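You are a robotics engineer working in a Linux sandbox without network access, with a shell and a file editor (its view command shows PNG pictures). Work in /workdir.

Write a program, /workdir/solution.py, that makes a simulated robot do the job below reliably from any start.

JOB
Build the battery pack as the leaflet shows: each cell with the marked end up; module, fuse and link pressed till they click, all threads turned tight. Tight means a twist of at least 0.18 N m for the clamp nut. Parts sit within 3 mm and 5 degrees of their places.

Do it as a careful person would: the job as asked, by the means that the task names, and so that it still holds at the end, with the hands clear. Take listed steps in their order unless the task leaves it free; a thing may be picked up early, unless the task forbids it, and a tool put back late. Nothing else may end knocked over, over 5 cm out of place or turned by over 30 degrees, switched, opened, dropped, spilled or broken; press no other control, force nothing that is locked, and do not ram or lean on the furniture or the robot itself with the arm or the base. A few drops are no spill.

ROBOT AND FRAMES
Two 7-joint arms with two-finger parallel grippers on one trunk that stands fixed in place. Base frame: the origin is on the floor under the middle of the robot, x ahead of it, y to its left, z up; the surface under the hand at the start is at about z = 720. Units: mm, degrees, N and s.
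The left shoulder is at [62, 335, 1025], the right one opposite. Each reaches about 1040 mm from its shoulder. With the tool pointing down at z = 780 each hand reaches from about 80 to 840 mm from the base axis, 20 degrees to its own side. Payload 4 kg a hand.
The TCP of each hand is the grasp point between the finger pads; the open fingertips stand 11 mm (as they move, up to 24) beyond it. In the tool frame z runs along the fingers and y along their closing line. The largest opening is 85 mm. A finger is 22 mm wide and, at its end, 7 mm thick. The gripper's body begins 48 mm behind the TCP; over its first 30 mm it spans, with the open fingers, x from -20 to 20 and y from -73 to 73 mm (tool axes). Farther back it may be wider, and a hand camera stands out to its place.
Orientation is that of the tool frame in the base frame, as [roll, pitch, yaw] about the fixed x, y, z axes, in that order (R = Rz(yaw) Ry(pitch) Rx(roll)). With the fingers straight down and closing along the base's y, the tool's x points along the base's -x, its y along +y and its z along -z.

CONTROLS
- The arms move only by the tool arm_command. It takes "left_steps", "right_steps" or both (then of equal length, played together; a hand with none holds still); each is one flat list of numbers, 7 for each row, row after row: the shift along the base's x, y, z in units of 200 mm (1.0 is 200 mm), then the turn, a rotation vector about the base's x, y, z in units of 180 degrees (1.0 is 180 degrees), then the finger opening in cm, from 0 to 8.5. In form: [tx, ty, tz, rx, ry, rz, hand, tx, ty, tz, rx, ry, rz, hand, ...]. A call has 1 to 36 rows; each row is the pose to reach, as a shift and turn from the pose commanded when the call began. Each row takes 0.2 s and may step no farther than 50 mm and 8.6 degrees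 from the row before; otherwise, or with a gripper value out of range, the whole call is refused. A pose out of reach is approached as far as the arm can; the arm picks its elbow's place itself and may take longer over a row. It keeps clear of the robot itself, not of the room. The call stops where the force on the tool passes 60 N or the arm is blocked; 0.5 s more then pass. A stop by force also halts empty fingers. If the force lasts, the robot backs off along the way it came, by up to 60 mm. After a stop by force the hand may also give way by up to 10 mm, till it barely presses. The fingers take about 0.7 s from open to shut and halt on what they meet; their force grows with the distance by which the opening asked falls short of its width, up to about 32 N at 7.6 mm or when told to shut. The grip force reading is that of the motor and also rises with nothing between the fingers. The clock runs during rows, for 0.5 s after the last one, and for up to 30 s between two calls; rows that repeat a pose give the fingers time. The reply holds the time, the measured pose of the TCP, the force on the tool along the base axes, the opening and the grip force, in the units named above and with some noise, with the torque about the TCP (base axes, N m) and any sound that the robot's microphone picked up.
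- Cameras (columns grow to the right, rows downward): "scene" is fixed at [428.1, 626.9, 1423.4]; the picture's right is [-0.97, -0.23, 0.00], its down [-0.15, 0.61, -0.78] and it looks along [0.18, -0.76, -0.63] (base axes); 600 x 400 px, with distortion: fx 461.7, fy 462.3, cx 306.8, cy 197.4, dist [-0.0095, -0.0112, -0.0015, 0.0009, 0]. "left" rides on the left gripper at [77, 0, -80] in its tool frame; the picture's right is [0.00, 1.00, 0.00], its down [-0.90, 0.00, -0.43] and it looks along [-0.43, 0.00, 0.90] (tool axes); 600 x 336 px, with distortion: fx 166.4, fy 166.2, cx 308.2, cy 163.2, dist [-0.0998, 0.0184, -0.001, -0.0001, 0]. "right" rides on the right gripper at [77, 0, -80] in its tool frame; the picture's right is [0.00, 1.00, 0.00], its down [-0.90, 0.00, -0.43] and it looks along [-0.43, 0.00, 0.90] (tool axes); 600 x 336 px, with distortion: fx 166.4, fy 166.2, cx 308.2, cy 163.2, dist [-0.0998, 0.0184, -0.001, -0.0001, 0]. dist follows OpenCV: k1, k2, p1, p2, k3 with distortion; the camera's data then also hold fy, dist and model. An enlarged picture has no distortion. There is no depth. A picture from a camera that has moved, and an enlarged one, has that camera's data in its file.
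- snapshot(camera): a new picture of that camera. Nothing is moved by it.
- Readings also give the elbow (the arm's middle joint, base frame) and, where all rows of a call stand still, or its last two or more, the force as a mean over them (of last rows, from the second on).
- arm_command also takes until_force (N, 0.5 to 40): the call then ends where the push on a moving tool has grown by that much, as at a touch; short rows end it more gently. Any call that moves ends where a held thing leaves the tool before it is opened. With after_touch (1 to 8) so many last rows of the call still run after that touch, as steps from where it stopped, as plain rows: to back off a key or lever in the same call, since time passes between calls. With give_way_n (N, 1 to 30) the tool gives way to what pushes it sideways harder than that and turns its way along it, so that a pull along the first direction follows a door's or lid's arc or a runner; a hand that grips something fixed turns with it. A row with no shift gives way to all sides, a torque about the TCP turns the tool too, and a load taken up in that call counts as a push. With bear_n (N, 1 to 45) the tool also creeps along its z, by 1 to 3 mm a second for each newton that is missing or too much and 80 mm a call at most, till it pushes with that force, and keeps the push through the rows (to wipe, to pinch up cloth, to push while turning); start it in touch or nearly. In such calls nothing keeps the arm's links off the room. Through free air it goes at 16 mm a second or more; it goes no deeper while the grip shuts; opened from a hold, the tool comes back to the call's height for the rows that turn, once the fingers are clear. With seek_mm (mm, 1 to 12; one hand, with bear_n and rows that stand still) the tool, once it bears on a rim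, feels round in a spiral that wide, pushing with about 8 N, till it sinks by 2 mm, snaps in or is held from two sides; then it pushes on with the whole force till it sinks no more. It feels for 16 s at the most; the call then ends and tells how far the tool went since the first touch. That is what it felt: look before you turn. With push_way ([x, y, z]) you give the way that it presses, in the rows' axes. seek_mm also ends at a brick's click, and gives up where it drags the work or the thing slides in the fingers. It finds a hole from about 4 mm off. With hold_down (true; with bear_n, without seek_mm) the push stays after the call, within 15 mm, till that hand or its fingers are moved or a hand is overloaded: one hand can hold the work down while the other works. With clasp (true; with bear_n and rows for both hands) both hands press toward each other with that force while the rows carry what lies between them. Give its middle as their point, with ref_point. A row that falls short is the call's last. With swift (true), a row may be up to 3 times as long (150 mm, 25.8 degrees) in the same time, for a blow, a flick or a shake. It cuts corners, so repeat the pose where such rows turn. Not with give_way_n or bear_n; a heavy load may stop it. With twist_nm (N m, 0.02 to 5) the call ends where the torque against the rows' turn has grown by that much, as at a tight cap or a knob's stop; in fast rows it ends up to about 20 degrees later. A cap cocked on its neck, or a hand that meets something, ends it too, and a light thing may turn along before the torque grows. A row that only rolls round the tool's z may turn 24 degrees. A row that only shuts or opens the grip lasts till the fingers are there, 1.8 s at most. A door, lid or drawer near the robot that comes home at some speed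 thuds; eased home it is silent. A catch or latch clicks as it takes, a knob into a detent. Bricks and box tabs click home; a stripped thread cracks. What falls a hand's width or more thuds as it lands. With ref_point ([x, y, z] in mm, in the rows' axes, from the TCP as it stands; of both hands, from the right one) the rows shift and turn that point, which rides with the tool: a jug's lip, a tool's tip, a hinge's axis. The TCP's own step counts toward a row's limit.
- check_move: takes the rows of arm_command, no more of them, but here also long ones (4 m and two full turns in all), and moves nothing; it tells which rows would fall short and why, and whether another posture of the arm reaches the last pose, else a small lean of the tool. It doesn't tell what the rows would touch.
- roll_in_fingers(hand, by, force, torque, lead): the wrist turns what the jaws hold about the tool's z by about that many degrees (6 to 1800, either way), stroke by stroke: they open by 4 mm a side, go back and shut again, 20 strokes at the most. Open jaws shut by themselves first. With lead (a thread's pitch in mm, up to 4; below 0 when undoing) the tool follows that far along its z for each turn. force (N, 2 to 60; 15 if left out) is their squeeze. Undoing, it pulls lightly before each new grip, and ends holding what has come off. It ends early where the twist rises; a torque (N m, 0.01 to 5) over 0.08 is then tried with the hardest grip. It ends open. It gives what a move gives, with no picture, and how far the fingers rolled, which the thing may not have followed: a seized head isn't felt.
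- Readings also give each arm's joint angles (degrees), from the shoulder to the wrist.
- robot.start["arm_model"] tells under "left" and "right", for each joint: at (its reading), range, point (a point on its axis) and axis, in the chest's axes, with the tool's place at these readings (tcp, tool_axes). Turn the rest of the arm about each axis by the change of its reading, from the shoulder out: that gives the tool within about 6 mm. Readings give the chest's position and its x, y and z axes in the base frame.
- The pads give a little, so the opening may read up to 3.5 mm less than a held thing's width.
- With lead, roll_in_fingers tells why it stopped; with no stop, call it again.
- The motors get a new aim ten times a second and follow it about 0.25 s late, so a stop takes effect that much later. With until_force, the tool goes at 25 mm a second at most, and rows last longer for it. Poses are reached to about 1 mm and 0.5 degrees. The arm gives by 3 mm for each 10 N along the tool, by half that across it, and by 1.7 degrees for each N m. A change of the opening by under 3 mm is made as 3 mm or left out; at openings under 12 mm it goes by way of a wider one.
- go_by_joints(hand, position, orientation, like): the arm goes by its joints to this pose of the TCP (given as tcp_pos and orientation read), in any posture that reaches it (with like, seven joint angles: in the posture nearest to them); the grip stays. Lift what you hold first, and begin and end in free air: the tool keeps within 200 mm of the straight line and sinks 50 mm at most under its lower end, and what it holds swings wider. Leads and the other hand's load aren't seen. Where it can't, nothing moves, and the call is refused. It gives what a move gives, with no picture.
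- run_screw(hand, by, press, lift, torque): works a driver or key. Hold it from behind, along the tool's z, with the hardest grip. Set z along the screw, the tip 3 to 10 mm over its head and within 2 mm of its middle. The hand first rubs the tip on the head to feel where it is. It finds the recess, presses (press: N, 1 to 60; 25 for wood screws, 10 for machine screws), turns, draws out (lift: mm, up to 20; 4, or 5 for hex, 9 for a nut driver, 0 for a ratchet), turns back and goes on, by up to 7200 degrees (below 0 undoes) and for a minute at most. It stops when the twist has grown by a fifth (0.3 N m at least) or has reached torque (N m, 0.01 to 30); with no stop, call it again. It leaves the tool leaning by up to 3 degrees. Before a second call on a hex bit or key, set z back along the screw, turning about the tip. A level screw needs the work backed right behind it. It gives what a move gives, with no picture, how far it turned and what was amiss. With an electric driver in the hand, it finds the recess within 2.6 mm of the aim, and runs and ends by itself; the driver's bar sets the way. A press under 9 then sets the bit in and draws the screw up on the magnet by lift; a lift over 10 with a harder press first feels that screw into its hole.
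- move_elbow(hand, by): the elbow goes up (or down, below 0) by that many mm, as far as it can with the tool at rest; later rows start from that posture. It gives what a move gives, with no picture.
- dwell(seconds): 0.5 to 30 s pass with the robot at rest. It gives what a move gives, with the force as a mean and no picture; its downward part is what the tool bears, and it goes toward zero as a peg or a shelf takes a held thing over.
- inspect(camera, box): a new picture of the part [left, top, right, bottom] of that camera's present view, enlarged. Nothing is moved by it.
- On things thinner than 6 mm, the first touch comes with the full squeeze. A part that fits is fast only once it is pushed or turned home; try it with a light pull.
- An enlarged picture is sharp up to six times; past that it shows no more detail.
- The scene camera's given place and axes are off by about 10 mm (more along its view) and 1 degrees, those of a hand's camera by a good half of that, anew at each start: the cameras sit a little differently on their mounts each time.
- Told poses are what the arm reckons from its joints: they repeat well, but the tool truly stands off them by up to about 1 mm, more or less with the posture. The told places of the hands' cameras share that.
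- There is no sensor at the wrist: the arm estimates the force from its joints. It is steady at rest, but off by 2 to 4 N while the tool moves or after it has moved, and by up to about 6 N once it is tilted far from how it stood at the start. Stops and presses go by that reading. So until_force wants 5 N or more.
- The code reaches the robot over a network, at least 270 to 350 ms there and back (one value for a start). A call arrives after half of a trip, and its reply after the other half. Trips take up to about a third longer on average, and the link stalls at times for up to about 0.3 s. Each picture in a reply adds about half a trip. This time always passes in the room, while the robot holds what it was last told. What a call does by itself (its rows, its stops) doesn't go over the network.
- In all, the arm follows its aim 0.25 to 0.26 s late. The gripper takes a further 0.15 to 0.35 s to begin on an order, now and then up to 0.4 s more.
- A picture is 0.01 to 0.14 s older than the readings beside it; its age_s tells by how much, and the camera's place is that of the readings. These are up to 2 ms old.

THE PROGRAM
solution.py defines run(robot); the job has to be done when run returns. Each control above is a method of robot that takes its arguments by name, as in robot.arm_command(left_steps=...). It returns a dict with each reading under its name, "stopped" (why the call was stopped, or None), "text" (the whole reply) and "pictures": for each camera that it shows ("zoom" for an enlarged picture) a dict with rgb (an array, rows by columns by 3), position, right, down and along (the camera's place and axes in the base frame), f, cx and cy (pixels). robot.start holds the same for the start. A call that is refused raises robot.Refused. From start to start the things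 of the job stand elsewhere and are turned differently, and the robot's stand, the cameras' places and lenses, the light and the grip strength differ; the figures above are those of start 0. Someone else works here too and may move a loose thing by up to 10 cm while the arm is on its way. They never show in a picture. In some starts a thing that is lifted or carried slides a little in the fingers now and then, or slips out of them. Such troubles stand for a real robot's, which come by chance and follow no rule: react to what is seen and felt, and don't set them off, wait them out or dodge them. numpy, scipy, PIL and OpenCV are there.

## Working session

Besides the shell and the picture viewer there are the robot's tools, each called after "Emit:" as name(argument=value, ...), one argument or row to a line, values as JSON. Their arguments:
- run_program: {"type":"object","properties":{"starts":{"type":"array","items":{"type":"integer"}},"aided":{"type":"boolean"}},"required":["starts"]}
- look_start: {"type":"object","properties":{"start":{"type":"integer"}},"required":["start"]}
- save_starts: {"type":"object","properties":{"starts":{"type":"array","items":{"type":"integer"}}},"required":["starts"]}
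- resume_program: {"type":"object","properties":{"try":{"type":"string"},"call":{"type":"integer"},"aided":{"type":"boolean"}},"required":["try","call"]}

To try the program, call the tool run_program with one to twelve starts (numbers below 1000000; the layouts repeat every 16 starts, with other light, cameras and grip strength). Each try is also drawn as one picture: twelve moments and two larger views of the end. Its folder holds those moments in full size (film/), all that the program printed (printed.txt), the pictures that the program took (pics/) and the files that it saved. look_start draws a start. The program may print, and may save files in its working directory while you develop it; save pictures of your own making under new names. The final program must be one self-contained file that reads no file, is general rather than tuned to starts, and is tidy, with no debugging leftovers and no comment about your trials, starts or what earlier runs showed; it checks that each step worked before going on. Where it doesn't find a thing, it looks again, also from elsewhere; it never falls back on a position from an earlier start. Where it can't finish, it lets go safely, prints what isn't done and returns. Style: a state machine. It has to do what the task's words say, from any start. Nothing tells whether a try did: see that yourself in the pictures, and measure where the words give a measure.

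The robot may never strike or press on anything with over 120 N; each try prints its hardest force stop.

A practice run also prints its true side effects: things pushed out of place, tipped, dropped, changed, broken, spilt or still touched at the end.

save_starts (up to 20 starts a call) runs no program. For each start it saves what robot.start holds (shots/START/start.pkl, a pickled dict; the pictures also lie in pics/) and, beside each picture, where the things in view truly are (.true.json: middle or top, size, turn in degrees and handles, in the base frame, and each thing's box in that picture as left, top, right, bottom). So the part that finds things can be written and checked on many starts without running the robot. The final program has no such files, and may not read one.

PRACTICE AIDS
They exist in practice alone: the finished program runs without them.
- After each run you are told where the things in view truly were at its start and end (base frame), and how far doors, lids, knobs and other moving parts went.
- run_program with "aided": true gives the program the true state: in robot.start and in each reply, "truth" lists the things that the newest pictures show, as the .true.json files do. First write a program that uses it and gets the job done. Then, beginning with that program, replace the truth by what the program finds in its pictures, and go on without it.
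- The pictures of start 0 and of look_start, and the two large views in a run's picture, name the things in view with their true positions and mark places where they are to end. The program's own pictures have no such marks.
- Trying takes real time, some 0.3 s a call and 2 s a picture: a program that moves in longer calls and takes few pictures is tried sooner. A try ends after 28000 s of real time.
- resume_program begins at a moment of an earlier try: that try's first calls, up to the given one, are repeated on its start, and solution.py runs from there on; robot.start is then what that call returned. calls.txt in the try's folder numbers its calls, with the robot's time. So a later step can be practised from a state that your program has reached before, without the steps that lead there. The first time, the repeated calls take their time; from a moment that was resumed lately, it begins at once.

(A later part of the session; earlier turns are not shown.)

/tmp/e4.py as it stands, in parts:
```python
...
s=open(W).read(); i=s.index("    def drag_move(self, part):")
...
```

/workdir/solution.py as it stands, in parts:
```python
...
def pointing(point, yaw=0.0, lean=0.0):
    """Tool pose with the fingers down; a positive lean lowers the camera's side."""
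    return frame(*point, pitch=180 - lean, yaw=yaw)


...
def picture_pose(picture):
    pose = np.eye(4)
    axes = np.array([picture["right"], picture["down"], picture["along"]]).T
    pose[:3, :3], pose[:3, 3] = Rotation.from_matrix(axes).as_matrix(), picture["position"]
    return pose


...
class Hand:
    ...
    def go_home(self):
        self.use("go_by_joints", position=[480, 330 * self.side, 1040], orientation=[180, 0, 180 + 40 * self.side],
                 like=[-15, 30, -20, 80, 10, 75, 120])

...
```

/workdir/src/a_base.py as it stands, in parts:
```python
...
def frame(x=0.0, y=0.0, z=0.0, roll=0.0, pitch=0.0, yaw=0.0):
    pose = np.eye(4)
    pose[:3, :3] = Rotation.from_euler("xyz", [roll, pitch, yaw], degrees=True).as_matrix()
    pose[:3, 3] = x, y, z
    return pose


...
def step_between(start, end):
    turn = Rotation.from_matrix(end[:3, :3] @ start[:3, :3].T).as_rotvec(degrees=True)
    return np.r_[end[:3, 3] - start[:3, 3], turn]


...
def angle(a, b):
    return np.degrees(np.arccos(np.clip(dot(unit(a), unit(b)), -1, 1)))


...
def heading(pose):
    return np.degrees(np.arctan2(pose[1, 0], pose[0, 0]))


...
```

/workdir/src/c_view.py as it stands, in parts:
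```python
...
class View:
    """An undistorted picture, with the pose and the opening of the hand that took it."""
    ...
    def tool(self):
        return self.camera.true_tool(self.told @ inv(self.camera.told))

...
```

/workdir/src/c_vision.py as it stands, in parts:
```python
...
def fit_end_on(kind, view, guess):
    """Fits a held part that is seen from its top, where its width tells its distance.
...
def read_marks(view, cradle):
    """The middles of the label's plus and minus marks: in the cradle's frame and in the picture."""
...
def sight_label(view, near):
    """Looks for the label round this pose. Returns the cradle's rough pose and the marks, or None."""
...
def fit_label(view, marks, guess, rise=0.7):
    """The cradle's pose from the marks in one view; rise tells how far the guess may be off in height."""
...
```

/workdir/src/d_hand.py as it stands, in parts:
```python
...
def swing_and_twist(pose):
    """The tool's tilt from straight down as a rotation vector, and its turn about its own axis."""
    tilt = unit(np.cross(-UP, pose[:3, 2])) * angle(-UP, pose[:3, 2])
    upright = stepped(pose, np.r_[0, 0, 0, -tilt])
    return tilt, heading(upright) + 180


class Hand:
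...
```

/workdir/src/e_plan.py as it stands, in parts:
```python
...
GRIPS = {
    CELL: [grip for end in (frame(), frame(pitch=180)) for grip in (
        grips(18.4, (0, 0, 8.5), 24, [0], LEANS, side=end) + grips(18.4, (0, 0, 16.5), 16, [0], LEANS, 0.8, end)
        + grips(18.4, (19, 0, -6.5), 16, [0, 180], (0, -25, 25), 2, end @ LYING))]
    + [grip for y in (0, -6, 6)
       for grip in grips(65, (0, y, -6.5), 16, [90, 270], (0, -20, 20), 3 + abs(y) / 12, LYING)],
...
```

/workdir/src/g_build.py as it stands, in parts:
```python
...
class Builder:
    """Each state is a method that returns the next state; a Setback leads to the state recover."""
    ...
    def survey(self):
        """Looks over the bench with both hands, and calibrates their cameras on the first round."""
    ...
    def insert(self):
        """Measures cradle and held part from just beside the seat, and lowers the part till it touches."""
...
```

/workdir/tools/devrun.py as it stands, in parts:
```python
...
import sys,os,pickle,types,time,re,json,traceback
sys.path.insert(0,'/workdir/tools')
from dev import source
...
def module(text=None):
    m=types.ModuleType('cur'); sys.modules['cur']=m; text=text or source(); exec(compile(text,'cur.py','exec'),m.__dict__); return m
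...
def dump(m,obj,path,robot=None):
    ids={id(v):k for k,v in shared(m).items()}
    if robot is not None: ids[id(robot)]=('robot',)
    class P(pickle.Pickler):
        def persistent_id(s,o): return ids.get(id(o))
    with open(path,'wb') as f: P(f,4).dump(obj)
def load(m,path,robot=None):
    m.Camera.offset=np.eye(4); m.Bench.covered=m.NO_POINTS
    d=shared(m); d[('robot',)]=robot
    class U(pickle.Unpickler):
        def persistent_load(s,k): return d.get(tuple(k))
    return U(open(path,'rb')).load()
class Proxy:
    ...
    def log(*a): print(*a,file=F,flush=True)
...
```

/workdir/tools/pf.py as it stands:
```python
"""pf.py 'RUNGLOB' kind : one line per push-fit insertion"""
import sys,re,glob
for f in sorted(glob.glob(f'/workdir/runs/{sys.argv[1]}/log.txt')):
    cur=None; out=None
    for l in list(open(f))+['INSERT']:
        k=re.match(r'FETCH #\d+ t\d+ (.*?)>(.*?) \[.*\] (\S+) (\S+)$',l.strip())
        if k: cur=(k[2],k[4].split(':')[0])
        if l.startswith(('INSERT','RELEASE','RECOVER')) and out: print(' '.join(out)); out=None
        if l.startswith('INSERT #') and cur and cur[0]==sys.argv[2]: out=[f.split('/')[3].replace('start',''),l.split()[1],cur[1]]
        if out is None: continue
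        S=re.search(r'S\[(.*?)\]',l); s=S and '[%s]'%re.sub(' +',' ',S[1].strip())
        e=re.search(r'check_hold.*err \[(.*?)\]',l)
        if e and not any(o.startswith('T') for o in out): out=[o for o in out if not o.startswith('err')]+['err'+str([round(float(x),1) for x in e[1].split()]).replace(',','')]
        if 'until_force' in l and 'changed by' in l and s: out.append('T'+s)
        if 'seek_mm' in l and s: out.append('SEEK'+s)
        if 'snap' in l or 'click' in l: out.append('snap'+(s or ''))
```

```bash
cd /workdir && python3 tools/pf.py '05[2-5]_*' fuse | cut -c1-200; echo; python3 tools/pf.py '05[4-5]_*' link | cut -c1-200; echo;  python3 tools/pf.py '05[4-5]_*' "guard module" | cut -c1-220
```

```text
054_544 #655 l+45/175 err[3.5 0.4 -8.7] T[0.4 -0.3 2.4]
054_544 #875 l+45/175 err[3.2 0.3 -8.9]
054_544 #1087 l+45/175 err[2.9 0.2 -7.3] T[0.7 -0.4 2.9]
054_546 #676 r+45/179 err[-0.6 -0.1 0.7] T[0.4 0.8 12.9] SEEK[1.2 0. 6.8] snap[-0. 0.3 1.2]
054_548 #673 r+45/177 err[-0.9 0.7 -0.0] T[0.5 0.5 12.5] snap[0.7 0.1 1.4]
054_549 #674 l+45/178 err[0.7 -1.4 -3.2] T[0.5 -0.5 11.6] SEEK[1.5 2.5 5.5]
054_551 #551 r+45/176 err[0.0 0.2 -0.7] T[0.1 0.8 12.4] SEEK[0.7 -1.2 6.3]
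054_555 #662 l+45/177 err[1.4 -1.5 -1.8] T[-0.1 -0.7 9.] SEEK[-0.4 2.8 2.9]
054_556 #568 r-45/0 err[4.2 0.5 -0.8] T[0.6 -0.2 11.4] SEEK[-4.5 0.1 -0.4]
054_556 #589 r-45/0 err[5.5 0.4 -0.2]
054_557 #577 r+45/-179 err[-0.8 -0.3 -0.4] T[0.6 -0. 12.4]
054_559 #562 r-45/-1 err[0.2 0.8 0.8] T[0.3 0.5 8.]
054_746 #802 r+45/175 err[-0.7 0.3 -0.5] T[1.1 0.6 7.] snap[0.7 0.4 1.]
054_762 #725 r+45/179 err[-1.8 0.4 1.6] T[0.1 0.2 13.9]
055_765 #654 r+45/178 err[-1.2 0.1 0.2] T[0.7 0.7 6.6] snap[0.7 0.2 1.4]
055_766 #551 l+45/179 err[0.2 -1.4 0.2] T[0.7 -0.5 11.5] SEEK[-2.1 2.7 3.9]
055_767 #560 r-45/0 err[-4.2 0.3 0.4] T[0. 0.4 12.6] SEEK[0.7 4.6 11.8]
055_767 #581 r-45/0 err[-3.7 0.6 -0.1] T[0.3 0.8 12.1] SEEK[4.1 -0.8 1.3]
055_767 #699 r+45/-179 err[-0.2 0.7 -0.6] T[0.9 0.6 12.2] SEEK[-1.3 -1.3 4.8]
055_768 #861 r-55/-6 err[0.2 -0.1 0.7] T[0.2 0.1 6.] snap[0.2 0.1 0.1]
055_769 #581 r+45/-177 err[-0.6 0.8 -0.0] T[0.8 -0. 12.1]
055_770 #574 l+45/-179 err[1.6 0.9 -0.1] T[0.6 -0.4 9.9] SEEK[-3.2 0.4 3.3] snap[-0.8 -1.1 -0.3]
055_771 #555 r-45/-5 err[-1.0 0.3 -0.2] T[0.3 0. 6.1] snap[-0. -1.2 1.6]
055_772 #689 l+45/179 err[2.5 1.5 -0.4] T[0.4 -1.1 10.6] SEEK[-2.9 -0.8 4.8]
055_773 #586 l+45/176 err[2.2 -0.9 0.1] T[0.3 -0.1 11.] SEEK[-2.9 1.9 4.6]
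055_774 #681 r+45/179 err[0.4 0.2 0.1] T[0.2 1.2 12.1] SEEK[-1.7 -0.1 6.]
055_775 #666 r+45/176 err[0.2 -0.2 0.2] T[-0. 0.6 12.3] SEEK[0.7 1.1 5.4] snap[-0.3 -0.3 0.8]

054_546 #721 l+45/179 err[1.7 -1.3 -1.6] T[0.8 -0.7 9.8] SEEK[2.5 2.1 1.8]
054_546 #742 l+45/179 err[1.6 -1.4 -1.6] T[-0.5 -0.1 7.9] SEEK[5.6 3.9 2.6]
054_546 #861 l-55/-1 err[-0.1 -0.7 -0.5]
054_548 #806 l+45/177 err[0.6 -1.3 -1.7] T[0.8 -0.7 7.2] SEEK[0.1 3.7 -0.7]
054_548 #827 l+45/177 err[-0.1 -1.1 -2.0] T[0.6 0.1 7.3] SEEK[0.6 3.1 -0.7]
054_548 #946 l-55/-3 err[-0.1 -0.3 -0.4]
054_549 #902 l+45/178 err[0.4 -1.5 -3.3] T[0.5 -0.1 5.3]
054_551 #616 l+45/177 err[3.3 -0.0 -1.8]
054_551 #721 l+45/177 err[3.5 0.2 -1.2] T[0.5 -0.6 10.7] SEEK[3.6 -0.1 2.9] snap[0.3 -0.8 2.]
054_555 #724 l+45/178 err[0.5 -1.3 -0.2] T[0.7 -0.3 7.9] SEEK[-0.7 3.5 0.2]
054_555 #745 l+45/178 err[1.0 -1.7 -1.1] T[0.4 -0.8 7.9] SEEK[-0.2 3.3 0.1] snap[-0.2 0.4 -1.3]
054_557 #618 r+45/-179 err[-0.3 0.1 -1.3]
054_559 #618 l+45/178 err[1.1 0.9 -1.4] T[0.4 -0.1 7.4] SEEK[1.6 -1.8 0.1] snap[-0.3 -0.6 -1.8]
054_746 #933 l+45/176 err[-0.6 -0.0 -0.8] snap[0.4 0.7 -0.2]
054_762 #785 r+45/179 err[-1.1 0.7 -0.3] T[0.4 0.4 9.3] snap[0.2 -0.1 0.7]
055_765 #680 r+45/178 err[-0.6 -0.0 -0.1] T[0.6 0.3 1.9]
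055_766 #615 l+45/179 err[-0.1 -1.4 0.6] T[0. -0.8 9.2] SEEK[-1.9 3.5 1.3]
055_767 #837 l+45/179 err[-0.8 0.1 -0.0] snap[-0.5 -1.8 0.7]
055_768 #904 l+45/173 err[-1.0 -0.7 -0.1] T[-0.2 -0.2 10.1] SEEK[0.2 3.3 2.1]
055_769 #621 r-55/2 err[0.1 0.4 -0.8] snap[0.4 -0.2 0.7]
055_770 #711 l+45/-179 err[1.2 0.4 -0.6] T[0.4 -0.7 7.3] SEEK[-3.3 2. -0.5]
055_770 #748 l+55/-179 err[-0.5 -0.0 -1.9] T[-0.1 -0. 7.3] SEEK[2.7 0.6 1.1]
055_771 #597 l+45/174 err[-1.8 0.2 0.9]
055_772 #754 l+45/179 err[2.9 1.4 0.2] T[-0. -0.3 8.1] SEEK[-5.5 -1.1 1.2]
055_773 #643 l+45/176 err[2.1 -0.2 0.5] T[0.5 -0.6 8.2] SEEK[-2.2 2. 0.3]
055_774 #724 r-45/0 err[-0.6 0.4 0.0] snap[-0.4 -0.3 0.5]
055_775 #719 l+45/176 err[-0.4 -1.6 0.4] T[0.3 -0.3 9.2] SEEK[-0.9 4. 1.4]

054_544 #613 r-15/175 err[-0.1 -0.1 0.1] T[-0.5 0.6 7.] snap[-0.7 -0.1 0.7]
054_546 #650 r-15/178 err[0.4 -0.4 -0.3] T[0.6 0.6 5.6] snap[0.5 0.7 -0.1]
054_548 #633 r-15/177 err[-1.1 -0.2 -1.3] T[0.6 0.5 5.] snap[0.5 0.7 -0.8]
054_549 #632 r+0/178 err[-0.3 0.5 -0.6] T[0.5 0.5 5.1] snap[0.1 0.2 -0.1]
054_551 #522 r-15/176 err[0.1 0.6 -0.4] T[0.8 1.1 7.2] SEEK[2.4 -1.2 3.5] snap[-1.3 -0.9 -0.1]
054_555 #611 r+0/178 err[-0.2 -0.2 -0.3] T[0.4 0.6 6.3] snap[0.2 0.4 -0.2]
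054_556 #543 r-15/-179 err[0.1 0.2 -0.3] T[-0.2 0.5 5.8] snap[-0.3 0.2 0.]
054_557 #537 r-15/-179 err[-0.2 0.2 1.1] T[0.7 0.3 6.9] snap[0.6 0.4 0.8]
054_559 #533 r+15/-2 err[0.2 0.1 -0.1] T[-0.6 0.8 6.8] snap[-0.8 -0.4 0.3]
054_746 #777 r-15/175 err[0.3 -0.3 0.6] T[0.3 0.4 6.4] snap[0.7 0.3 0.8]
054_762 #699 r-15/179 err[-0.5 0.0 -0.3] T[0.7 0.2 6.3] snap[0.3 -0.6 0.2]
055_765 #615 r-45/178 err[-0.7 0.2 1.2] T[0.1 0.6 5.9] snap[-0.4 -0.2 1.1]
055_766 #501 r-15/179 err[-0.3 0.1 -0.7] T[0.1 0.8 5.9] snap[0. 0.5 0.4]
055_767 #534 r+15/0 err[-0.4 0.7 -0.1] T[0.1 0.5 5.] snap[-0. 0.1 -0.4]
055_768 #822 r-15/173 err[-1.2 -0.1 -0.2] T[0.2 0.8 5.1] snap[0.4 0.9 0.]
055_769 #555 r-15/-177 err[-0.1 0.8 -0.7] T[0.1 0.4 6.6] snap[0. -1. -0.5]
055_770 #531 r-15/-179 err[0.5 1.1 -0.2] T[-0.2 0.6 6.1] snap[-0.3 0. 0.4]
055_771 #528 r-15/174 err[-0.7 0.9 -0.8] T[0.8 0.8 5.4] snap[0.7 0.2 -0.5]
055_772 #640 r-15/179 err[0.2 0.3 -0.0] T[-0.1 0.7 7.] snap[-0.6 -0.1 -0.3]
055_773 #542 r+0/176 err[1.0 -0.2 -0.2] T[-0.4 0.6 6.4] snap[-0.6 -0.1 0.4]
055_774 #650 l-15/179 err[1.3 1.1 0.3] T[0.3 -0.2 7.6] SEEK[-2.3 -1.4 4.5] snap[-0.7 0.2 0.3]
055_775 #634 r-15/176 err[-0.4 -0.4 0.7] T[0.8 0.3 6.3] snap[0.6 0.1 0.7]
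```

Emit:
save_starts(
  starts=[800,802,804,806,811],
)

```text
shots/800: start.pkl, pics/000_scene.true.json, pics/000_right.true.json, pics/000_left.true.json
shots/802: start.pkl, pics/000_scene.true.json, pics/000_right.true.json, pics/000_left.true.json
shots/804: start.pkl, pics/000_scene.true.json, pics/000_right.true.json, pics/000_left.true.json
shots/806: start.pkl, pics/000_scene.true.json, pics/000_right.true.json, pics/000_left.true.json
shots/811: start.pkl, pics/000_scene.true.json, pics/000_right.true.json, pics/000_left.true.json
```

```bash
cd /workdir && cat > tools/replay.py <<'P'
"""Offline: calibrate from the pictures of a single-file run. b,pic=replay('056_start800')"""
import sys,glob,json,os,pickle,cv2,numpy as np
sys.path.insert(0,'/workdir/tools')
import devrun
def pictures(run):
    run='/workdir/runs/'+run
    ins=[int(l.split()[0]) for l in open(run+'/calls.txt') if l.split()[3]=='inspect']
    ps=sorted(glob.glob(run+'/pics/*_zoom.png'),key=lambda p:int(os.path.basename(p).split('_')[0]))
    return dict(zip(ins,ps))
def picture(p):
    j=json.load(open(p[:-3]+'json')); j['rgb']=cv2.imread(p)[...,::-1].copy(); return j
def replay(m,run):
    ck='/tmp/rp_%s.pkl'%run; P=pictures(run)
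    class R:
        Refused=RuntimeError
        start=pickle.load(open('/workdir/shots/%s/start.pkl'%run.split('start')[1],'rb')); q=list(P.values())
        def inspect(s,**k): return dict(text='',pictures={'zoom':picture(s.q.pop(0))})
    r=R()
    if os.path.exists(ck): b=devrun.load(m,ck,r)
    else:
        b=m.Builder(r)
        def travel(s,goal,*a): s.aim=goal; s.reply=dict(s.reply); 
        t,u=m.Hand.travel,m.Hand.go_home; m.Hand.travel=travel
        b.survey(); m.Hand.travel=t; devrun.dump(m,b,ck,r)
    def view(call,side,width): return m.View(picture(P[call]),b.hands[side].camera,width)
    return b,view
P
cat > /tmp/t1.py <<'P'
import sys; sys.path.insert(0,'/workdir/tools')
from replay import *
m=devrun.module()
for run,(cp,cl,ch,cz) in {'056_start800':(561,568,569,582),'056_start811':(559,566,567,580)}.items():
    b,view=replay(m,run); cam=b.hands[0].camera
    print(run,'corr',m.step_between(np.eye(4),cam.correction),'offset',cam.offset[:3,3],'rise',cam.rise)
    near={'056_start800':m.frame(605,-79,732,yaw=1),'056_start811':m.frame(600,-90,732,yaw=-1)}[run]
    v=view(cl,0,27); s=m.sight_label(v,near); cr=m.fit_label(v,s[1],near); print('hover label',len(s[1]),cr[:3,3],m.heading(cr),'free z',s[0][:3,3])
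    vh=view(ch,0,27)
    g=min((g for g in m.GRIPS[m.FUSE]),key=lambda g:np.abs(m.step_between(cr@m.frame(-25,-12,22)@m.frame(yaw=0),vh.tool@m.inv(g.tool))[3:5]).sum())
    guess=vh.tool@m.inv(g.tool); p,ok=m.fit_end_on(m.FUSE,vh,guess); held=m.inv(vh.tool)@p
    print('lean',g.lean,'hold step',m.step_between(guess,p),ok)
    vz=view(cz,0,27); p2,ok=m.fit_end_on(m.FUSE,vz,vz.tool@held); print('low: slid',m.step_between(vz.tool@held,p2),ok,'rel hover cradle',m.step_between(m.frame(-25,-12,22),m.inv(cr)@p2)[:3])
    mk=m.read_marks(vz,cr); print(len(mk))
    if len(mk)>=2:
        c2=m.fit_label(vz,mk,cr); print('low label',c2[:3,3],m.heading(c2),'rel',m.step_between(m.frame(-25,-12,22),m.inv(c2)@p2)[:3])
P
time python3 /tmp/t1.py
```

```text
056_start800 corr [-0.23 -3.79 -2.02  0.13  0.21  0.12] offset [-1.94  0.1  -1.3 ] rise -0.3891771872429217Traceback (most recent call last):
  File "/tmp/t1.py", line 8, in <module>
    v=view(cl,0,27); s=m.sight_label(v,near); cr=m.fit_label(v,s[1],near); print('hover label',len(s[1]),cr[:3,3],m.heading(cr),'free z',s[0][:3,3])
                                                               ~^^^
TypeError: 'NoneType' object is not subscriptable

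real	0m51.470s
user	0m56.516s
sys	0m0.939s
```

```bash
cd /workdir && python3 - <<'P'
s=open('/tmp/t1.py').read()
s=s.replace("near={'056_start800':m.frame(605,-79,732,yaw=1),'056_start811':m.frame(600,-90,732,yaw=-1)}[run]","t=view(cz,0,27).tool; near=m.frame(t[0,3]+25+4,t[1,3]+12,732,yaw=m.swing_and_twist(t)[1]-180); print(t[:3,3],m.heading(near))")
open('/tmp/t1.py','w').write(s)
P
time python3 /tmp/t1.py
```

```text
056_start800 corr [-0.23 -3.79 -2.02  0.13  0.21  0.12] offset [-1.94  0.1  -1.3 ] rise -0.3891771872429217
[606.94 -80.7  770.  ] -6.679785184502691
hover label 11 [646.44 -75.76 732.15] -7.057677842111134 free z [646.44 -75.76 732.16]
lean 45 hold step [-1.05  0.06 -0.19  0.04  0.19 -0.04] True
low: slid [-0.28  0.01  0.56  0.08  0.4  -0.01] True rel hover cradle [7.11 2.2  6.08]
1
056_start811 corr [ 1.59 -4.76 -1.39  0.15 -0.18 -0.  ] offset [-2.05 -0.39 -0.83] rise -0.7031166649925353
[ 599.34 -101.56  769.84] -2.6907774903402246
hover label 8 [641.02 -89.15 732.22] -2.186766451187818 free z [641.01 -89.15 732.24]
lean 45 hold step [ 1.42 -0.22  0.96  0.   -0.14  0.  ] True
low: slid [ 0.04  0.01  0.11  0.01 -0.61 -0.01] True rel hover cradle [ 7.23 -2.41  6.41]
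3
low label [640.91 -88.79 732.3 ] -2.232591252427032 rel [ 7.37 -2.77  6.33]
real	0m48.623s
user	0m54.149s
sys	0m0.869s
```

```bash
cd /workdir && for s in 772 773 766; do echo == $s; awk '/^FETCH.*fuse>fuse/{f=1} f&&/^INSERT/{g=1} g&&/^CHOOSE/{exit} g' runs/055_start$s/log.txt | cut -c1-260 | sed 's/stopped in row/row/; s/the commanded pose is now.*//' | grep -v "^    tq" ; done | head -75
```

```text
== 772
INSERT #689 t1759
  #691 t1766 l  p[590.  -19.4 863.6] w28.7 F[1 4 2] e[-0.2  0.1 -0.2] 
  label (15, array([ 2.23,  1.56, -0.05, -0.08]))
  hold 693_e check_hold fuse step [ 1.52  0.08 -1.36  0.04 -0.05  0.04] clear err [ 2.45  1.46 -0.38] tilt 0.3/0
  #695 t1770 l  p[632.5 -17.6 861.5] w28.7 F[-1  4  0] e[ 0.2  0.1 -0.3] 
  #696 t1772 l  p[631.9 -17.5 817.2] w28.7 F[0 5 1] e[-0.4  0.3 -1. ] 
  #697 t1774 l {'until_force': 8} p[632.7 -17.7 777.2] w28.7 F[0 4 2] e[0.4 0.1 0.3] S[ 0.4 -0.  14. ]0.1deg,y-0.1 
  #698 t1777 l {'until_force': 8} p[632.6 -18.8 773.6] w28.7 F[0 5 3] e[ 0.3 -1.  12.4] S[ 0.4 -1.1 10.6]0.6deg,y-0.0 row 7 (left hand): the force on the tool changed by as much as was asked; the commanded pose now lies on the row's line, as far alo
WORK_IN #698 t1777
  #699 t1781 l {'rock': 8} p[632.1 -18.6 773.7] w28.7 F[0 3 8] e[ 0.8 -1.5  0.1] S[-0.1 -0.9 10.7]0.6deg,y-0.1 
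  #700 t1790 l {'bear_n': 9, 'seek_mm': 2.5} p[629.4 -18.3 768. ] w28.7 F[1 3 2] e[-1.9 -1.2 -1. ] S[-2.9 -0.8  4.8]0.7deg,y-0.3 the left tool went since the first touch: [-2.9, 0.3, -5.6] | row 2 (left hand): it sank and bears again, or is held fro
  #701 t1795 l {'rock': 8} p[629.  -18.3 766.8] w28.7 F[-1  3  8] e[ 0.6 -0.6 -1.2] S[-0.9 -0.3  3.7]1.0deg,y-0.1 
  #702 t1796 l  p[629.1 -18.3 766.8] w28.7 F[1 3 1] e[0.1 0.  0. ] S[-0.8 -0.3  3.7]0.9deg,y-0.2 
PRESS #702 t1796
  #703 t1800 l {'bear_n': 12} p[628.6 -18.4 766.4] w28.7 F[ 2  2 13] e[-0.6  0.3 -0.6] S[-1.2 -0.3  3.7]1.5deg,y-0.2 
  #704 t1803 l {'bear_n': 18} p[628.9 -18.5 765.7] w28.7 F[ 2  2 19] e[ 3.5 -2.2  9.2] S[-1.  -0.4  2.7]0.7deg,y-0.1 
  #705 t1805 l  p[628.7 -18.5 765.4] w28.7 F[2 3 5] e[-0.2 -0.  -0.3] S[-1.1 -0.4  2.6]1.2deg,y-0.2 
  hold 706_e check_hold fuse step [ 0.2  -0.02 -0.3  -0.01 -0.07  0.01] clear err [2.03 2.03 0.6 ] tilt 1.0/1
RELEASE #706 t1805
  #707 t1807 l  p[628.  -17.3 763.3] w34.6 F[1 3 2] e[-0.9  1.2 -2.4] 
  #708 t1809 l  p[627.3 -17.5 823.3] w34.6 F[2 4 2] e[-1.6  1.  -2.4] 
  fit 709_o42 stands_at fuse step [ 3.52  1.57  0.23 -0.09  1.36  0.06] [1.] err [ 2.69  1.28 -0.45] tilt 0.5/1
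== 773
INSERT #586 t1579
  #588 t1588 l  p[552.1 -91.1 863.4] w28.8 F[ 3  2 -1] e[ 0.7  0.2 -0.3] 
  label (13, array([ 0.83, -0.37, -0.  , -0.05]))
  hold 590_e check_hold fuse step [ 0.4   0.06 -1.28  0.07 -0.33  0.09] clear err [ 2.25 -0.9   0.06] tilt 0.2/0
  #592 t1592 l  p[592.5 -92.1 862.6] w28.8 F[ 0  2 -2] e[-0.3 -0.5  0.2] 
  #593 t1593 l  p[593.  -92.3 818.5] w28.8 F[ 2  1 -2] e[ 0.2 -0.7 -0.4] 
  #594 t1596 l {'until_force': 8} p[592.2 -91.5 777.4] w28.8 F[ 2  1 -2] e[-0.6  0.1 -0.2] S[-0.6 -0.  13.5]0.2deg,y-0.1 
  #595 t1598 l {'until_force': 8} p[593.  -91.7 774.9] w28.8 F[ 2  2 -2] e[ 0.2 -0.1 13. ] S[ 0.3 -0.1 11. ]0.2deg,y-0.0 row 8 (left hand): the force on the tool changed by as much as was asked; the commanded pose now lies on the row's line, as far 
WORK_IN #595 t1598
  #596 t1603 l {'rock': 8} p[593.2 -91.9 774.8] w28.8 F[1 2 8] e[ 1.4 -1.1 -0.1] S[ 0.5 -0.4 11.1]0.7deg,y-0.1 
  #597 t1609 l {'bear_n': 9, 'seek_mm': 2.5} p[590.1 -89.1 768.7] w28.8 F[2 1 0] e[-1.7  1.7 -1.3] S[-2.9  1.9  4.6]1.8deg,y-0.2 the left tool went since the first touch: [-3.0, 2.9, -6.1] | row 2 (left hand): it sank and bears again, or is held fro
  #598 t1614 l {'rock': 8} p[589.6 -89.7 766.2] w28.8 F[0 3 8] e[ 0.4 -1.4 -2.5] S[-1.  -0.5  2.4]1.8deg,y-0.1 
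  #599 t1615 l  p[589.6 -89.7 766.2] w28.8 F[1 3 2] e[ 0. -0. -0.] S[-0.9 -0.5  2.4]1.8deg,y-0.1 
PRESS #599 t1615
  #600 t1618 l {'bear_n': 12} p[589.4 -90.3 764.9] w28.8 F[ 2  2 12] e[-0.4  0.3 -1.5] S[-1.  -0.8  1.3]0.9deg,y-0.1 
  #601 t1622 l {'bear_n': 18} p[589.4 -90.1 764.7] w28.8 F[ 4  1 18] e[ 3.3 -2.6  9.2] S[-1.1 -0.7  1. ]0.7deg,y-0.1 
  #602 t1623 l  p[589.3 -90.2 764.7] w28.8 F[1 2 2] e[-0.1 -0.1 -0. ] S[-1.2 -0.7  1. ]0.7deg,y-0.1 
  hold 603_e check_hold fuse step [-0.09  0.02  0.06 -0.    0.25  0.02] clear err [ 1.77 -1.09  0.34] tilt 1.0/1
RELEASE #603 t1623
  #604 t1625 l  p[588.9 -90.1 762.2] w35.2 F[ 0  1 -2] e[-0.5  0.  -2.5] 
  #605 t1628 l  p[589.5 -90.7 823.3] w34.8 F[ 2  1 -3] e[ 0.1 -0.6 -1.4] 
  fit 606_o44 stands_at fuse step [ 3.26 -1.12  0.07  0.16  1.63 -0.08] [1.] err [ 2.18 -1.03 -0.59] tilt 0.7/0
== 766
INSERT #551 t1470
  #553 t1478 l  p[603.2 -19.8 863. ] w28.8 F[-1  1  5] e[ 0.2 -0.  -0.5] 
  label (15, array([ 1.15, -1.73,  0.23, -0.11]))
  hold 555_e check_hold fuse step [ 1.66  0.17 -1.44 -0.05 -0.14  0.04] clear err [ 0.17 -1.38  0.2 ] tilt 0.1/1
  #557 t1483 l  p[643.9 -21.5 861.1] w28.8 F[-1  1  5] e[-0.  -0.2 -0.2] 
  #558 t1484 l  p[644.3 -20.8 817.7] w28.8 F[-2  2  6] e[ 0.4  0.5 -0.3] 
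  #559 t1487 l {'until_force': 8} p[644.1 -21.2 776.5] w28.8 F[-2  1  3] e[ 0.2  0.1 -0.2] S[ 0.2  0.1 13.5]0.2deg,y0.0 
  #560 t1489 l {'until_force': 8} p[644.6 -21.8 774.5] w28.8 F[-2  2  5] e[ 0.7 -0.5 13.5] S[ 0.7 -0.5 11.5]0.3deg,y0.1 row 7 (left hand): the force on the tool changed by as much as was asked; the commanded pose now lies on the row's line, as far a
WORK_IN #560 t1489
  #561 t1494 l {'rock': 8} p[642.9 -21.1 774.4] w28.8 F[0 1 8] e[ 0.  -0.5 -0.1] S[-1.   0.1 11.5]0.3deg,y-0.2 
  #562 t1504 l {'bear_n': 9, 'seek_mm': 2.5} p[641.8 -18.4 766.8] w28.8 F[0 0 5] e[-1.1  2.2 -2.8] S[-2.1  2.7  3.9]0.5deg,y-0.3 the left tool went since the first touch: [-1.2, 3.0, -7.5] | row 2 (left hand): it sank and bears again, or is held fro
  #563 t1508 l {'rock': 8} p[641.7 -18.5 765.2] w28.8 F[0 0 8] e[ 0.9 -0.7 -1.6] S[-0.5  0.3  2.3]0.5deg,y-0.4 
  #564 t1510 l  p[641.9 -18.5 765.3] w28.8 F[2 0 2] e[0.2 0.  0.1] S[-0.3  0.3  2.3]0.3deg,y-0.4 
PRESS #564 t1510
  #565 t1513 l {'bear_n': 12} p[641.4 -18.4 764.9] w28.8 F[ 1 -1 12] e[-0.4  0.2 -0.4] S[-0.7  0.4  2.2]1.0deg,y-0.4 
  #566 t1516 l {'bear_n': 18} p[641.1 -18.1 764.1] w28.8 F[ 3 -1 18] e[ 2.7 -1.6  8.1] S[-1.   0.6  1.3]0.8deg,y-0.6 
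  #567 t1518 l  p[640.8 -17.8 764.1] w28.8 F[ 1 -1  0] e[-0.3  0.3  0. ] S[-1.3  0.9  1.3]0.6deg,y-0.5 
  hold 568_e check_hold fuse step [ 0.18  0.05 -0.4  -0.01 -0.38  0.01] clear err [ 0.86 -1.42  0.73] tilt 0.4/0
RELEASE #568 t1518
  #569 t1520 l  p[641.1 -17.7 765.2] w34.9 F[0 0 3] e[-0.   0.4  1.1] 
  #570 t1522 l  p[640.4 -17.5 825.1] w34.9 F[-2  2  3] e[-0.7  0.6  1. ] 
  fit 571_o41 stands_at fuse step [ 1.5  -2.03 -0.12  0.25  1.01  0.15] [1.] err [ 0.86 -1.31  0.25] tilt 0.8/0
```

```bash
cd /workdir && cat > /tmp/t2.py <<'P'
import sys,glob,re,os; sys.path.insert(0,'/workdir/tools')
import devrun,numpy as np
m=devrun.module()
for s,lo,hi in ((772,689,775),(773,586,665),(766,551,640)):
    print(s)
    for f in sorted(glob.glob(f'/workdir/runs/055_start{s}/fits/*.pkl'),key=lambda f:int(os.path.basename(f).split('_')[0])):
        n=int(os.path.basename(f).split('_')[0])
        if lo<=n<=hi and 'label' not in f:
            d=devrun.load(m,f); t=d['truth']; print('  ',os.path.basename(f),d['who'],d['kind'].name,d['r'][0][:3,3],t and (t['centre'],t['yaw'],t['tilt']))
    for l in open(f'/workdir/runs/055_start{s}/log.txt'):
        k=re.match(r'\s+#(\d+)',l)
        if k: n=int(k[1])
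        if 'tq' in l and lo-60<n<hi: print('  ',n,re.findall(r"\('(?:cradle|fuse|link)'.*?\)",l))
P
python3 /tmp/t2.py
```

```text
772
   693_e.pkl fit_end_on fuse [612.47 -18.56 855.17] ([610.0, -20.0, 850.0], 90.0, 0)
   706_e.pkl fit_end_on fuse [650.93 -17.94 758.15] ([649.0, -20.0, 752.0], 90.0, 1)
   709_o42.pkl stands_at fuse [651.71 -17.68 757.1 ] ([649.0, -19.0, 752.0], 90.0, 1)
   728_p30.pkl confirm link [ 705.93 -426.74  725.97] ([701.0, -427.0, 726.0], 91.0, 90)
   731_p31.pkl confirm link [ 706.4  -426.73  726.  ] ([701.0, -427.0, 726.0], 91.0, 90)
   738_o43.pkl fit link [ 560.86 -139.21  837.64] ([566.0, -139.0, 837.0], -90.0, 90)
   738_h.pkl fit_held link [ 560.86 -139.21  837.64] ([566.0, -139.0, 837.0], -90.0, 90)
   747_p32.pkl confirm link [ 566.09 -137.66  726.  ] ([567.0, -139.0, 726.0], -90.0, 90)
   750_p33.pkl confirm link [ 565.86 -137.54  726.  ] ([567.0, -139.0, 726.0], -90.0, 90)
   758_e.pkl fit_end_on link [611.98 -81.61 856.18] ([609.0, -83.0, 851.0], 89.0, 0)
   771_e.pkl fit_end_on link [649.06 -80.72 757.03] ([647.0, -82.0, 752.0], 89.0, 2)
   774_o44.pkl stands_at link [647.93 -80.87 757.07] ([648.0, -83.0, 751.0], 87.0, 0)
   655 ["('cradle', [677, -8, 765], -90.0)"]
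   719 ["('cradle', [676, -8, 765], -90.0)", "('fuse', [649, -20, 749], 3)"]
773
   590_e.pkl fit_end_on fuse [574.26 -92.92 854.61] ([572.0, -92.0, 849.0], 87.0, 0)
   603_e.pkl fit_end_on fuse [611.68 -92.06 755.89] ([610.0, -91.0, 750.0], 86.0, 1)
   606_o44.pkl stands_at fuse [612.25 -92.02 754.96] ([610.0, -91.0, 750.0], 86.0, 0)
   622_p25.pkl confirm link [ 638.96 -260.36  725.99] ([633.0, -261.0, 726.0], 109.0, 90)
   629_o45.pkl fit link [547.77  40.71 837.62] ([546.0, 36.0, 837.0], 180.0, 90)
   629_h.pkl fit_held link [547.77  40.71 837.62] ([546.0, 36.0, 837.0], 180.0, 90)
   639_p26.pkl confirm link [546.9   38.86 725.99] ([545.0, 36.0, 726.0], -180.0, 90)
   647_e.pkl fit_end_on link [ 570.13 -115.17  855.46] ([568.0, -115.0, 850.0], 86.0, 0)
   660_e.pkl fit_end_on link [ 608.05 -153.82  755.84] ([606.0, -154.0, 751.0], 86.0, 1)
   663_o46.pkl stands_at link [ 607.24 -154.24  755.76] ([606.0, -154.0, 751.0], 85.0, 0)
   529 ["('cradle', [638, -81, 765], -94.0)"]
   557 ["('cradle', [638, -81, 765], -94.0)"]
   616 ["('cradle', [638, -81, 765], -94.0)", "('fuse', [610, -91, 749], 1)"]
766
   555_e.pkl fit_end_on fuse [625.18 -21.37 854.75] ([625.0, -20.0, 849.0], 90.0, 1)
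   568_e.pkl fit_end_on fuse [662.83 -19.39 756.28] ([662.0, -18.0, 750.0], 89.0, 0)
   571_o41.pkl stands_at fuse [662.94 -19.3  755.8 ] ([662.0, -18.0, 750.0], 89.0, 0)
   590_p23.pkl confirm link [ 515.17 -174.64  725.67] ([518.0, -172.0, 726.0], -44.0, 90)
   593_p24.pkl confirm link [ 514.99 -174.72  725.99] ([518.0, -172.0, 726.0], -44.0, 90)
   600_o42.pkl fit link [579.74 -66.6  836.78] ([580.0, -71.0, 837.0], -180.0, 90)
   600_h.pkl fit_held link [579.74 -66.6  836.78] ([580.0, -71.0, 837.0], -180.0, 90)
   611_p25.pkl confirm link [580.12 -68.38 725.99] ([580.0, -71.0, 726.0], 180.0, 90)
   619_e.pkl fit_end_on link [622.9  -83.48 856.62] ([623.0, -82.0, 851.0], 90.0, 0)
   632_e.pkl fit_end_on link [661.35 -81.86 759.03] ([661.0, -81.0, 753.0], 89.0, 1)
   635_o43.pkl stands_at link [660.27 -81.39 758.81] ([661.0, -81.0, 751.0], 88.0, 0)
   515 ["('cradle', [691, -7, 765], -90.0)"]
   581 ["('cradle', [690, -7, 765], -91.0)", "('fuse', [662, -18, 749], 1)"]
```

```bash
cd /workdir && cat > /tmp/t3.py <<'P'
import sys,glob,re,os; sys.path.insert(0,'/workdir/tools')
import devrun,numpy as np
m=devrun.module()
for f in ('693_e','706_e','709_o42'):
    d=devrun.load(m,f'/workdir/runs/055_start772/fits/{f}.pkl'); v=m.View.__new__(m.View); v.__dict__.update(d['views'][0])
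    told=v.told@m.inv(v.camera.told)
    print(f,'told tcp',told[:3,3],'true',v.tool[:3,3],'guess',d['guess'][:3,3],'r',d['r'][0][:3,3],'held',(m.inv(v.tool)@d['r'][0])[:3,3], v.camera.offset[:3,3],v.camera.rise)
P
python3 /tmp/t3.py; grep -n "def release" -A4 runs/055_start772/cur.py
```

```text
693_e told tcp [593.11 -18.01 864.52] true [591.59 -18.49 863.64] guess [612.35 -18.48 853.13] r [612.47 -18.56 855.17] held [ 8.84  0.08 20.74] [-1.4   0.48 -0.75] -0.4284231927123301
706_e told tcp [631.45 -17.19 766.72] true [629.94 -17.67 765.81] guess [651.   -17.96 757.8 ] r [650.93 -17.94 758.15] held [ 9.04  0.06 20.44] [-1.4   0.48 -0.75] -0.4284231927123301
709_o42 told tcp [630.55 -16.49 824.68] true [629.03 -16.96 823.78] guess [648.19 -19.25 756.87] r [651.71 -17.68 757.1 ] held [-31.87  -0.16  62.82] [-1.4   0.48 -0.75] -0.4284231927123301
2275:    def release(self):
2276-        hand, seat, part = self.hand, self.move.seat, self.move.part
2277-        part.pose = hand.pose @ (inv(self.move.place.grip.tool) if self.held is None else self.held)
2278-        self.let_go(RELEASE_STROKE if seat.kind is not NUT else PICK_STROKE)
2279-        view = hand.look(apply(part.pose, part.kind.corners * ([2, 1.3, 2] if part.kind.long else [2, 2, 1.2])))
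```

```bash
cd /workdir && cat > /tmp/t4.py <<'P'
import sys,glob,re,os; sys.path.insert(0,'/workdir/tools')
import devrun,numpy as np
m=devrun.module()
for s in (772,773,766,775):
    P={}
    for l in open(f'/workdir/runs/055_start{s}/log.txt'):
        k=re.match(r'\s+#(\d+) t\d+ (\w) .*?p\[(.*?)\]',l)
        if k: P[int(k[1])]=(k[2],np.array(k[3].split(),float))
    rows={'l':[],'r':[]}
    for f in glob.glob(f'/workdir/runs/055_start{s}/fits/*.pkl'):
        if 'label' in f: continue
        n=int(os.path.basename(f).split('_')[0]); d=devrun.load(m,f)
        if len(d['views'])!=1: continue
        last=max(k for k in P if k<n)
        if n-last>3: continue
        v=m.View.__new__(m.View); v.__dict__.update(d['views'][0]); told=v.told@m.inv(v.camera.told)
        diff=told[:3,3]-P[last][1]
        if np.linalg.norm(diff)<10: rows[P[last][0]].append((told,diff))
    for h,R in rows.items():
        A=np.vstack([np.c_[t[:3,:3],np.eye(3)] for t,_ in R]); y=np.concatenate([d for _,d in R])
        x=np.linalg.lstsq(A,y,rcond=None)[0]; print(s,h,len(R),'tool',x[:3],'world',x[3:],'resid',np.std(y-A@x).round(2),'raw',np.std(y).round(2))
        if s==772 and h=='l':
            for t,d in R: print('     ',t[:3,3].round(),round(m.swing_and_twist(t)[1]),round(m.angle(t[:3,2],-m.UP)),d)
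P
python3 /tmp/t4.py; cat start0/pics/000_left.json
```

```text
772 l 56 tool [ 0.96 -0.56  1.17] world [1.5  0.82 1.28] resid 0.22 raw 1.04
      [686. 103. 904.] 271 45 [0.83 0.73 0.11]
      [686. 103. 904.] 271 45 [0.83 0.73 0.11]
      [552.  31. 939.] 186 72 [ 2.61 -0.06  0.29]
      [760.   2. 889.] 1 30 [ 1.29  0.54 -0.62]
      [759.   1. 863.] 2 30 [ 1.3   0.36 -0.2 ]
      [594. -81. 865.] 179 45 [3.27 1.51 1.14]
      [765.  67. 857.] 271 30 [ 1.15  1.18 -0.48]
      [724.  76. 900.] 179 30 [2.66 1.56 0.64]
      [620.  21. 859.] 166 0 [2.5  1.1  0.02]
      [647.  87. 861.] 92 45 [ 2.2  -0.98  1.33]
      [697. 101. 894.] 351 0 [ 0.51  0.25 -0.24]
      [583.  -5. 821.] 158 1 [2.77 0.9  0.29]
      [647.  87. 861.] 92 45 [ 2.2  -0.98  1.33]
      [683. -11. 900.] 179 30 [2.82 1.45 0.67]
      [724.  76. 900.] 179 30 [2.66 1.56 0.64]
      [551. 235. 863.] 180 0 [2.38 1.22 0.51]
      [620.  21. 859.] 166 0 [2.5  1.1  0.02]
      [630. -80. 823.] 179 46 [2.88 1.6  0.94]
      [593. -18. 865.] 180 45 [3.11 1.39 0.92]
      [708. 241. 858.] 300 45 [ 1.09  0.35 -0.12]
      [631. -16. 825.] 180 46 [3.25 1.01 1.38]
      [620.  21. 859.] 166 0 [2.5  1.1  0.02]
      [552.  32. 939.] 186 72 [ 2.53 -0.09  0.33]
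      [631. -17. 767.] 180 46 [2.75 1.31 1.32]
      [552.  32. 939.] 186 72 [ 2.53 -0.09  0.33]
      [765.  36. 860.] 179 29 [2.7  1.34 0.55]
      [ 553. -140.  805.] 360 45 [ 1.67  0.12 -0.82]
      [609. 183. 848.] 225 30 [2.03 2.39 0.52]
      [647.  87. 861.] 92 45 [ 2.2  -0.98  1.33]
      [724. -57. 900.] 165 30 [ 2.8   0.76 -0.13]
      [766. -10. 860.] 180 30 [2.97 1.74 0.19]
      [552.  31. 939.] 186 72 [ 2.61 -0.06  0.29]
      [647.  87. 861.] 92 45 [ 2.2  -0.98  1.33]
      [768.   7. 873.] 91 44 [ 1.87 -0.46  0.81]
      [543. 309. 849.] 105 30 [ 2.14 -0.51  1.11]
      [688.  70. 897.] 270 30 [0.92 1.23 0.08]
      [620.  21. 859.] 166 0 [2.5  1.1  0.02]
      [586. 275. 849.] 240 30 [1.61 2.46 0.94]
      [759.   1. 863.] 2 30 [ 1.3   0.36 -0.2 ]
      [551. 235. 863.] 180 0 [2.38 1.22 0.51]
      [551. 235. 863.] 180 0 [2.38 1.22 0.51]
      [556. 235. 810.] 180 30 [ 1.63  1.42 -0.23]
      [766.  24. 862.] 272 45 [ 0.89  0.85 -0.53]
      [631. -80. 765.] 179 46 [2.95 1.59 1.14]
      [ 552. -140.  806.] 0 45 [ 1.78  0.03 -0.  ]
      [724. -57. 900.] 165 30 [ 2.8   0.76 -0.13]
      [ 557. -138.  806.] 0 45 [1.87 0.25 0.07]
      [777. 191. 846.] 180 15 [2.7  1.44 0.16]
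      [767. -56. 860.] 165 30 [3.22 0.87 0.48]
      [709. 273. 852.] 45 30 [ 1.65 -0.05  0.13]
      [551. 235. 863.] 180 0 [2.38 1.22 0.51]
      [773. 341. 847.] 180 15 [2.48 1.32 0.41]
      [563. 147. 807.] 240 0 [1.54 2.2  0.16]
      [688.  70. 897.] 270 30 [0.92 1.23 0.08]
      [683. -11. 900.] 179 30 [2.82 1.45 0.67]
      [641.   3. 809.] 91 45 [ 2.23 -0.54  1.42]
772 r 32 tool [ 0.56  0.03 -1.18] world [ 0.6   0.19 -1.05] resid 0.19 raw 0.57
773 l 23 tool [1.12 0.6  1.  ] world [ 1.3  -0.34  1.04] resid 0.21 raw 1.35
773 r 65 tool [ 0.41  0.2  -0.7 ] world [ 0.33 -0.21 -0.8 ] resid 0.22 raw 0.44
766 l 54 tool [0.27 1.01 1.24] world [ 0.14 -1.12  1.07] resid 0.21 raw 1.12
766 r 29 tool [ 0.01  0.36 -0.73] world [ 0.04 -0.35 -0.9 ] resid 0.18 raw 0.36
775 l 34 tool [-0.33  1.42  0.54] world [-0.31 -1.22  0.83] resid 0.23 raw 1.23
775 r 40 tool [-0.39  0.36 -0.71] world [-0.31 -0.41 -0.6 ] resid 0.19 raw 0.49
{"position": [373.8, 93.3, 1139.3], "right": [0.0021, 1.0, 0.0001], "down": [0.9031, -0.002, 0.4294], "along": [0.4294, -0.0008, -0.9031], "f": 166.4, "cx": 308.2, "cy": 163.2, "fy": 166.2, "dist": [-0.0998, 0.0184, -0.001, -0.0001, 0], "model": "radial", "age_s": 0.042}
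```

```bash
cd /workdir && cat > tools/exp_bias.py <<'P'
import sys; sys.path.insert(0,'/workdir/tools')
import devrun,numpy as np
def run(robot):
    m=devrun.module(); hands=[m.Hand(robot,'left'),m.Hand(robot,'right')]
    for h in hands: h.go_home()
    h=hands[0]; first=True
    for pos,yaw,lean in [((550,300,950),0,0),((600,100,900),90,30),((600,-20,900),180,45),((600,-80,900),180,45),((700,300,900),180,0),((500,400,900),180,0),((600,300,900),0,-30)]:
        h.travel(m.pointing(pos,yaw,lean),850); a=h.told_pose
        for k in range(2):
            r=robot.inspect(camera='left',box=[250.,100.,350.,156.])
            if first: print([k for k in r]); first=False
            pt=m.picture_pose(r['pictures']['zoom'])@m.inv(h.camera.told)
            b=m.frame(*r['left_tcp_pos'],*r['left_orientation']) if 'left_tcp_pos' in r else a
            print(pos,yaw,lean,'reading moved',m.step_between(a,b),'picture-reading',m.step_between(b,pt))
P
printf "import sys\nsys.path.insert(0,'/workdir/tools')\nfrom exp_bias import run\n" > solution.py
```

```text
(no output)
```

Emit:
run_program(
  starts=[772],
  aided=true,
)

```text
start 772: the program crashed; ended at 24 s after 17 calls; force stops 0; side effects: none; picture: runs/058_start772/film.png
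truly, at the start (base frame, mm): pack cradle middle [745.0, -1.0, 765.0], turned -91.0 degrees; pack cell middle [540.0, 303.0, 752.0], turned 74.0 degrees; pack cell middle [771.0, 337.0, 752.0], turned -174.0 degrees; pack cell middle [585.0, 274.0, 752.0], turned -71.0 degrees; pack cell middle [710.0, 276.0, 758.0], turned -89.0 degrees; pack cell middle [549.0, 175.0, 752.0], turned 116.0 degrees; pack cell middle [711.0, 230.0, 758.0], turned -89.0 degrees; pack cell middle [608.0, 182.0, 752.0], turned 132.0 degrees; pack cell middle [774.0, 187.0, 752.0], turned -109.0 degrees; cell clamp middle [638.0, -4.0, 726.0], turned -89.0 degrees; contact strip middle [579.0, -6.0, 738.0], turned -111.0 degrees; clamp nut middle [592.0, -296.0, 727.0], turned 87.0 degrees; clamp nut middle [608.0, -234.0, 727.0], turned 50.0 degrees; guard module middle [735.0, -429.0, 729.0], turned -82.0 degrees; pack fuse middle [551.0, -205.0, 724.0], turned 128.0 degrees; arming link middle [701.0, -427.0, 726.0], turned 91.0 degrees
truly, at the end (base frame, mm): pack cradle middle [745.0, -1.0, 765.0], turned -91.0 degrees; pack cell middle [540.0, 303.0, 752.0], turned 74.0 degrees; pack cell middle [771.0, 337.0, 752.0], turned -174.0 degrees; pack cell middle [585.0, 274.0, 752.0], turned -71.0 degrees; pack cell middle [710.0, 276.0, 758.0], turned -89.0 degrees; pack cell middle [549.0, 175.0, 752.0], turned 116.0 degrees; pack cell middle [711.0, 230.0, 758.0], turned -89.0 degrees; pack cell middle [608.0, 182.0, 752.0], turned 132.0 degrees; pack cell middle [774.0, 187.0, 752.0], turned -109.0 degrees; cell clamp middle [638.0, -4.0, 726.0], turned -89.0 degrees; contact strip middle [579.0, -6.0, 738.0], turned -111.0 degrees; clamp nut middle [592.0, -296.0, 727.0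], turned 87.0 degrees; clamp nut middle [608.0, -234.0, 727.0], turned 50.0 degrees; guard module middle [735.0, -429.0, 729.0], turned -82.0 degrees; pack fuse middle [551.0, -205.0, 724.0], turned 128.0 degrees; arming link middle [701.0, -427.0, 726.0], turned 91.0 degrees
['stopped', 'text', '5.75 times; it has an f, cx and cy of its own', 'truth', 'pictures']
(550, 300, 950) 0 0 reading moved [0. 0. 0. 0. 0. 0.] picture-reading [0.67 0.03 0.1  0.02 0.03 0.01]
(550, 300, 950) 0 0 reading moved [0. 0. 0. 0. 0. 0.] picture-reading [0.67 0.04 0.1  0.02 0.03 0.01]
(600, 100, 900) 90 30 reading moved [0. 0. 0. 0. 0. 0.] picture-reading [ 2.09  0.75 -0.15  0.04 -0.01  0.02]
(600, 100, 900) 90 30 reading moved [0. 0. 0. 0. 0. 0.] picture-reading [ 2.09  0.74 -0.06  0.04 -0.01  0.02]
Traceback (most recent call last):
  File "/workdir/tools/exp_bias.py", line 8, in run
    h.travel(m.pointing(pos,yaw,lean),850); a=h.told_pose
    ~~~~~~~~^^^^^^^^^^^^^^^^^^^^^^^^^^^^^^
  File "cur.py", line 1265, in travel
cur.Setback: the left arm has no way to [600. -20. 900.]
```

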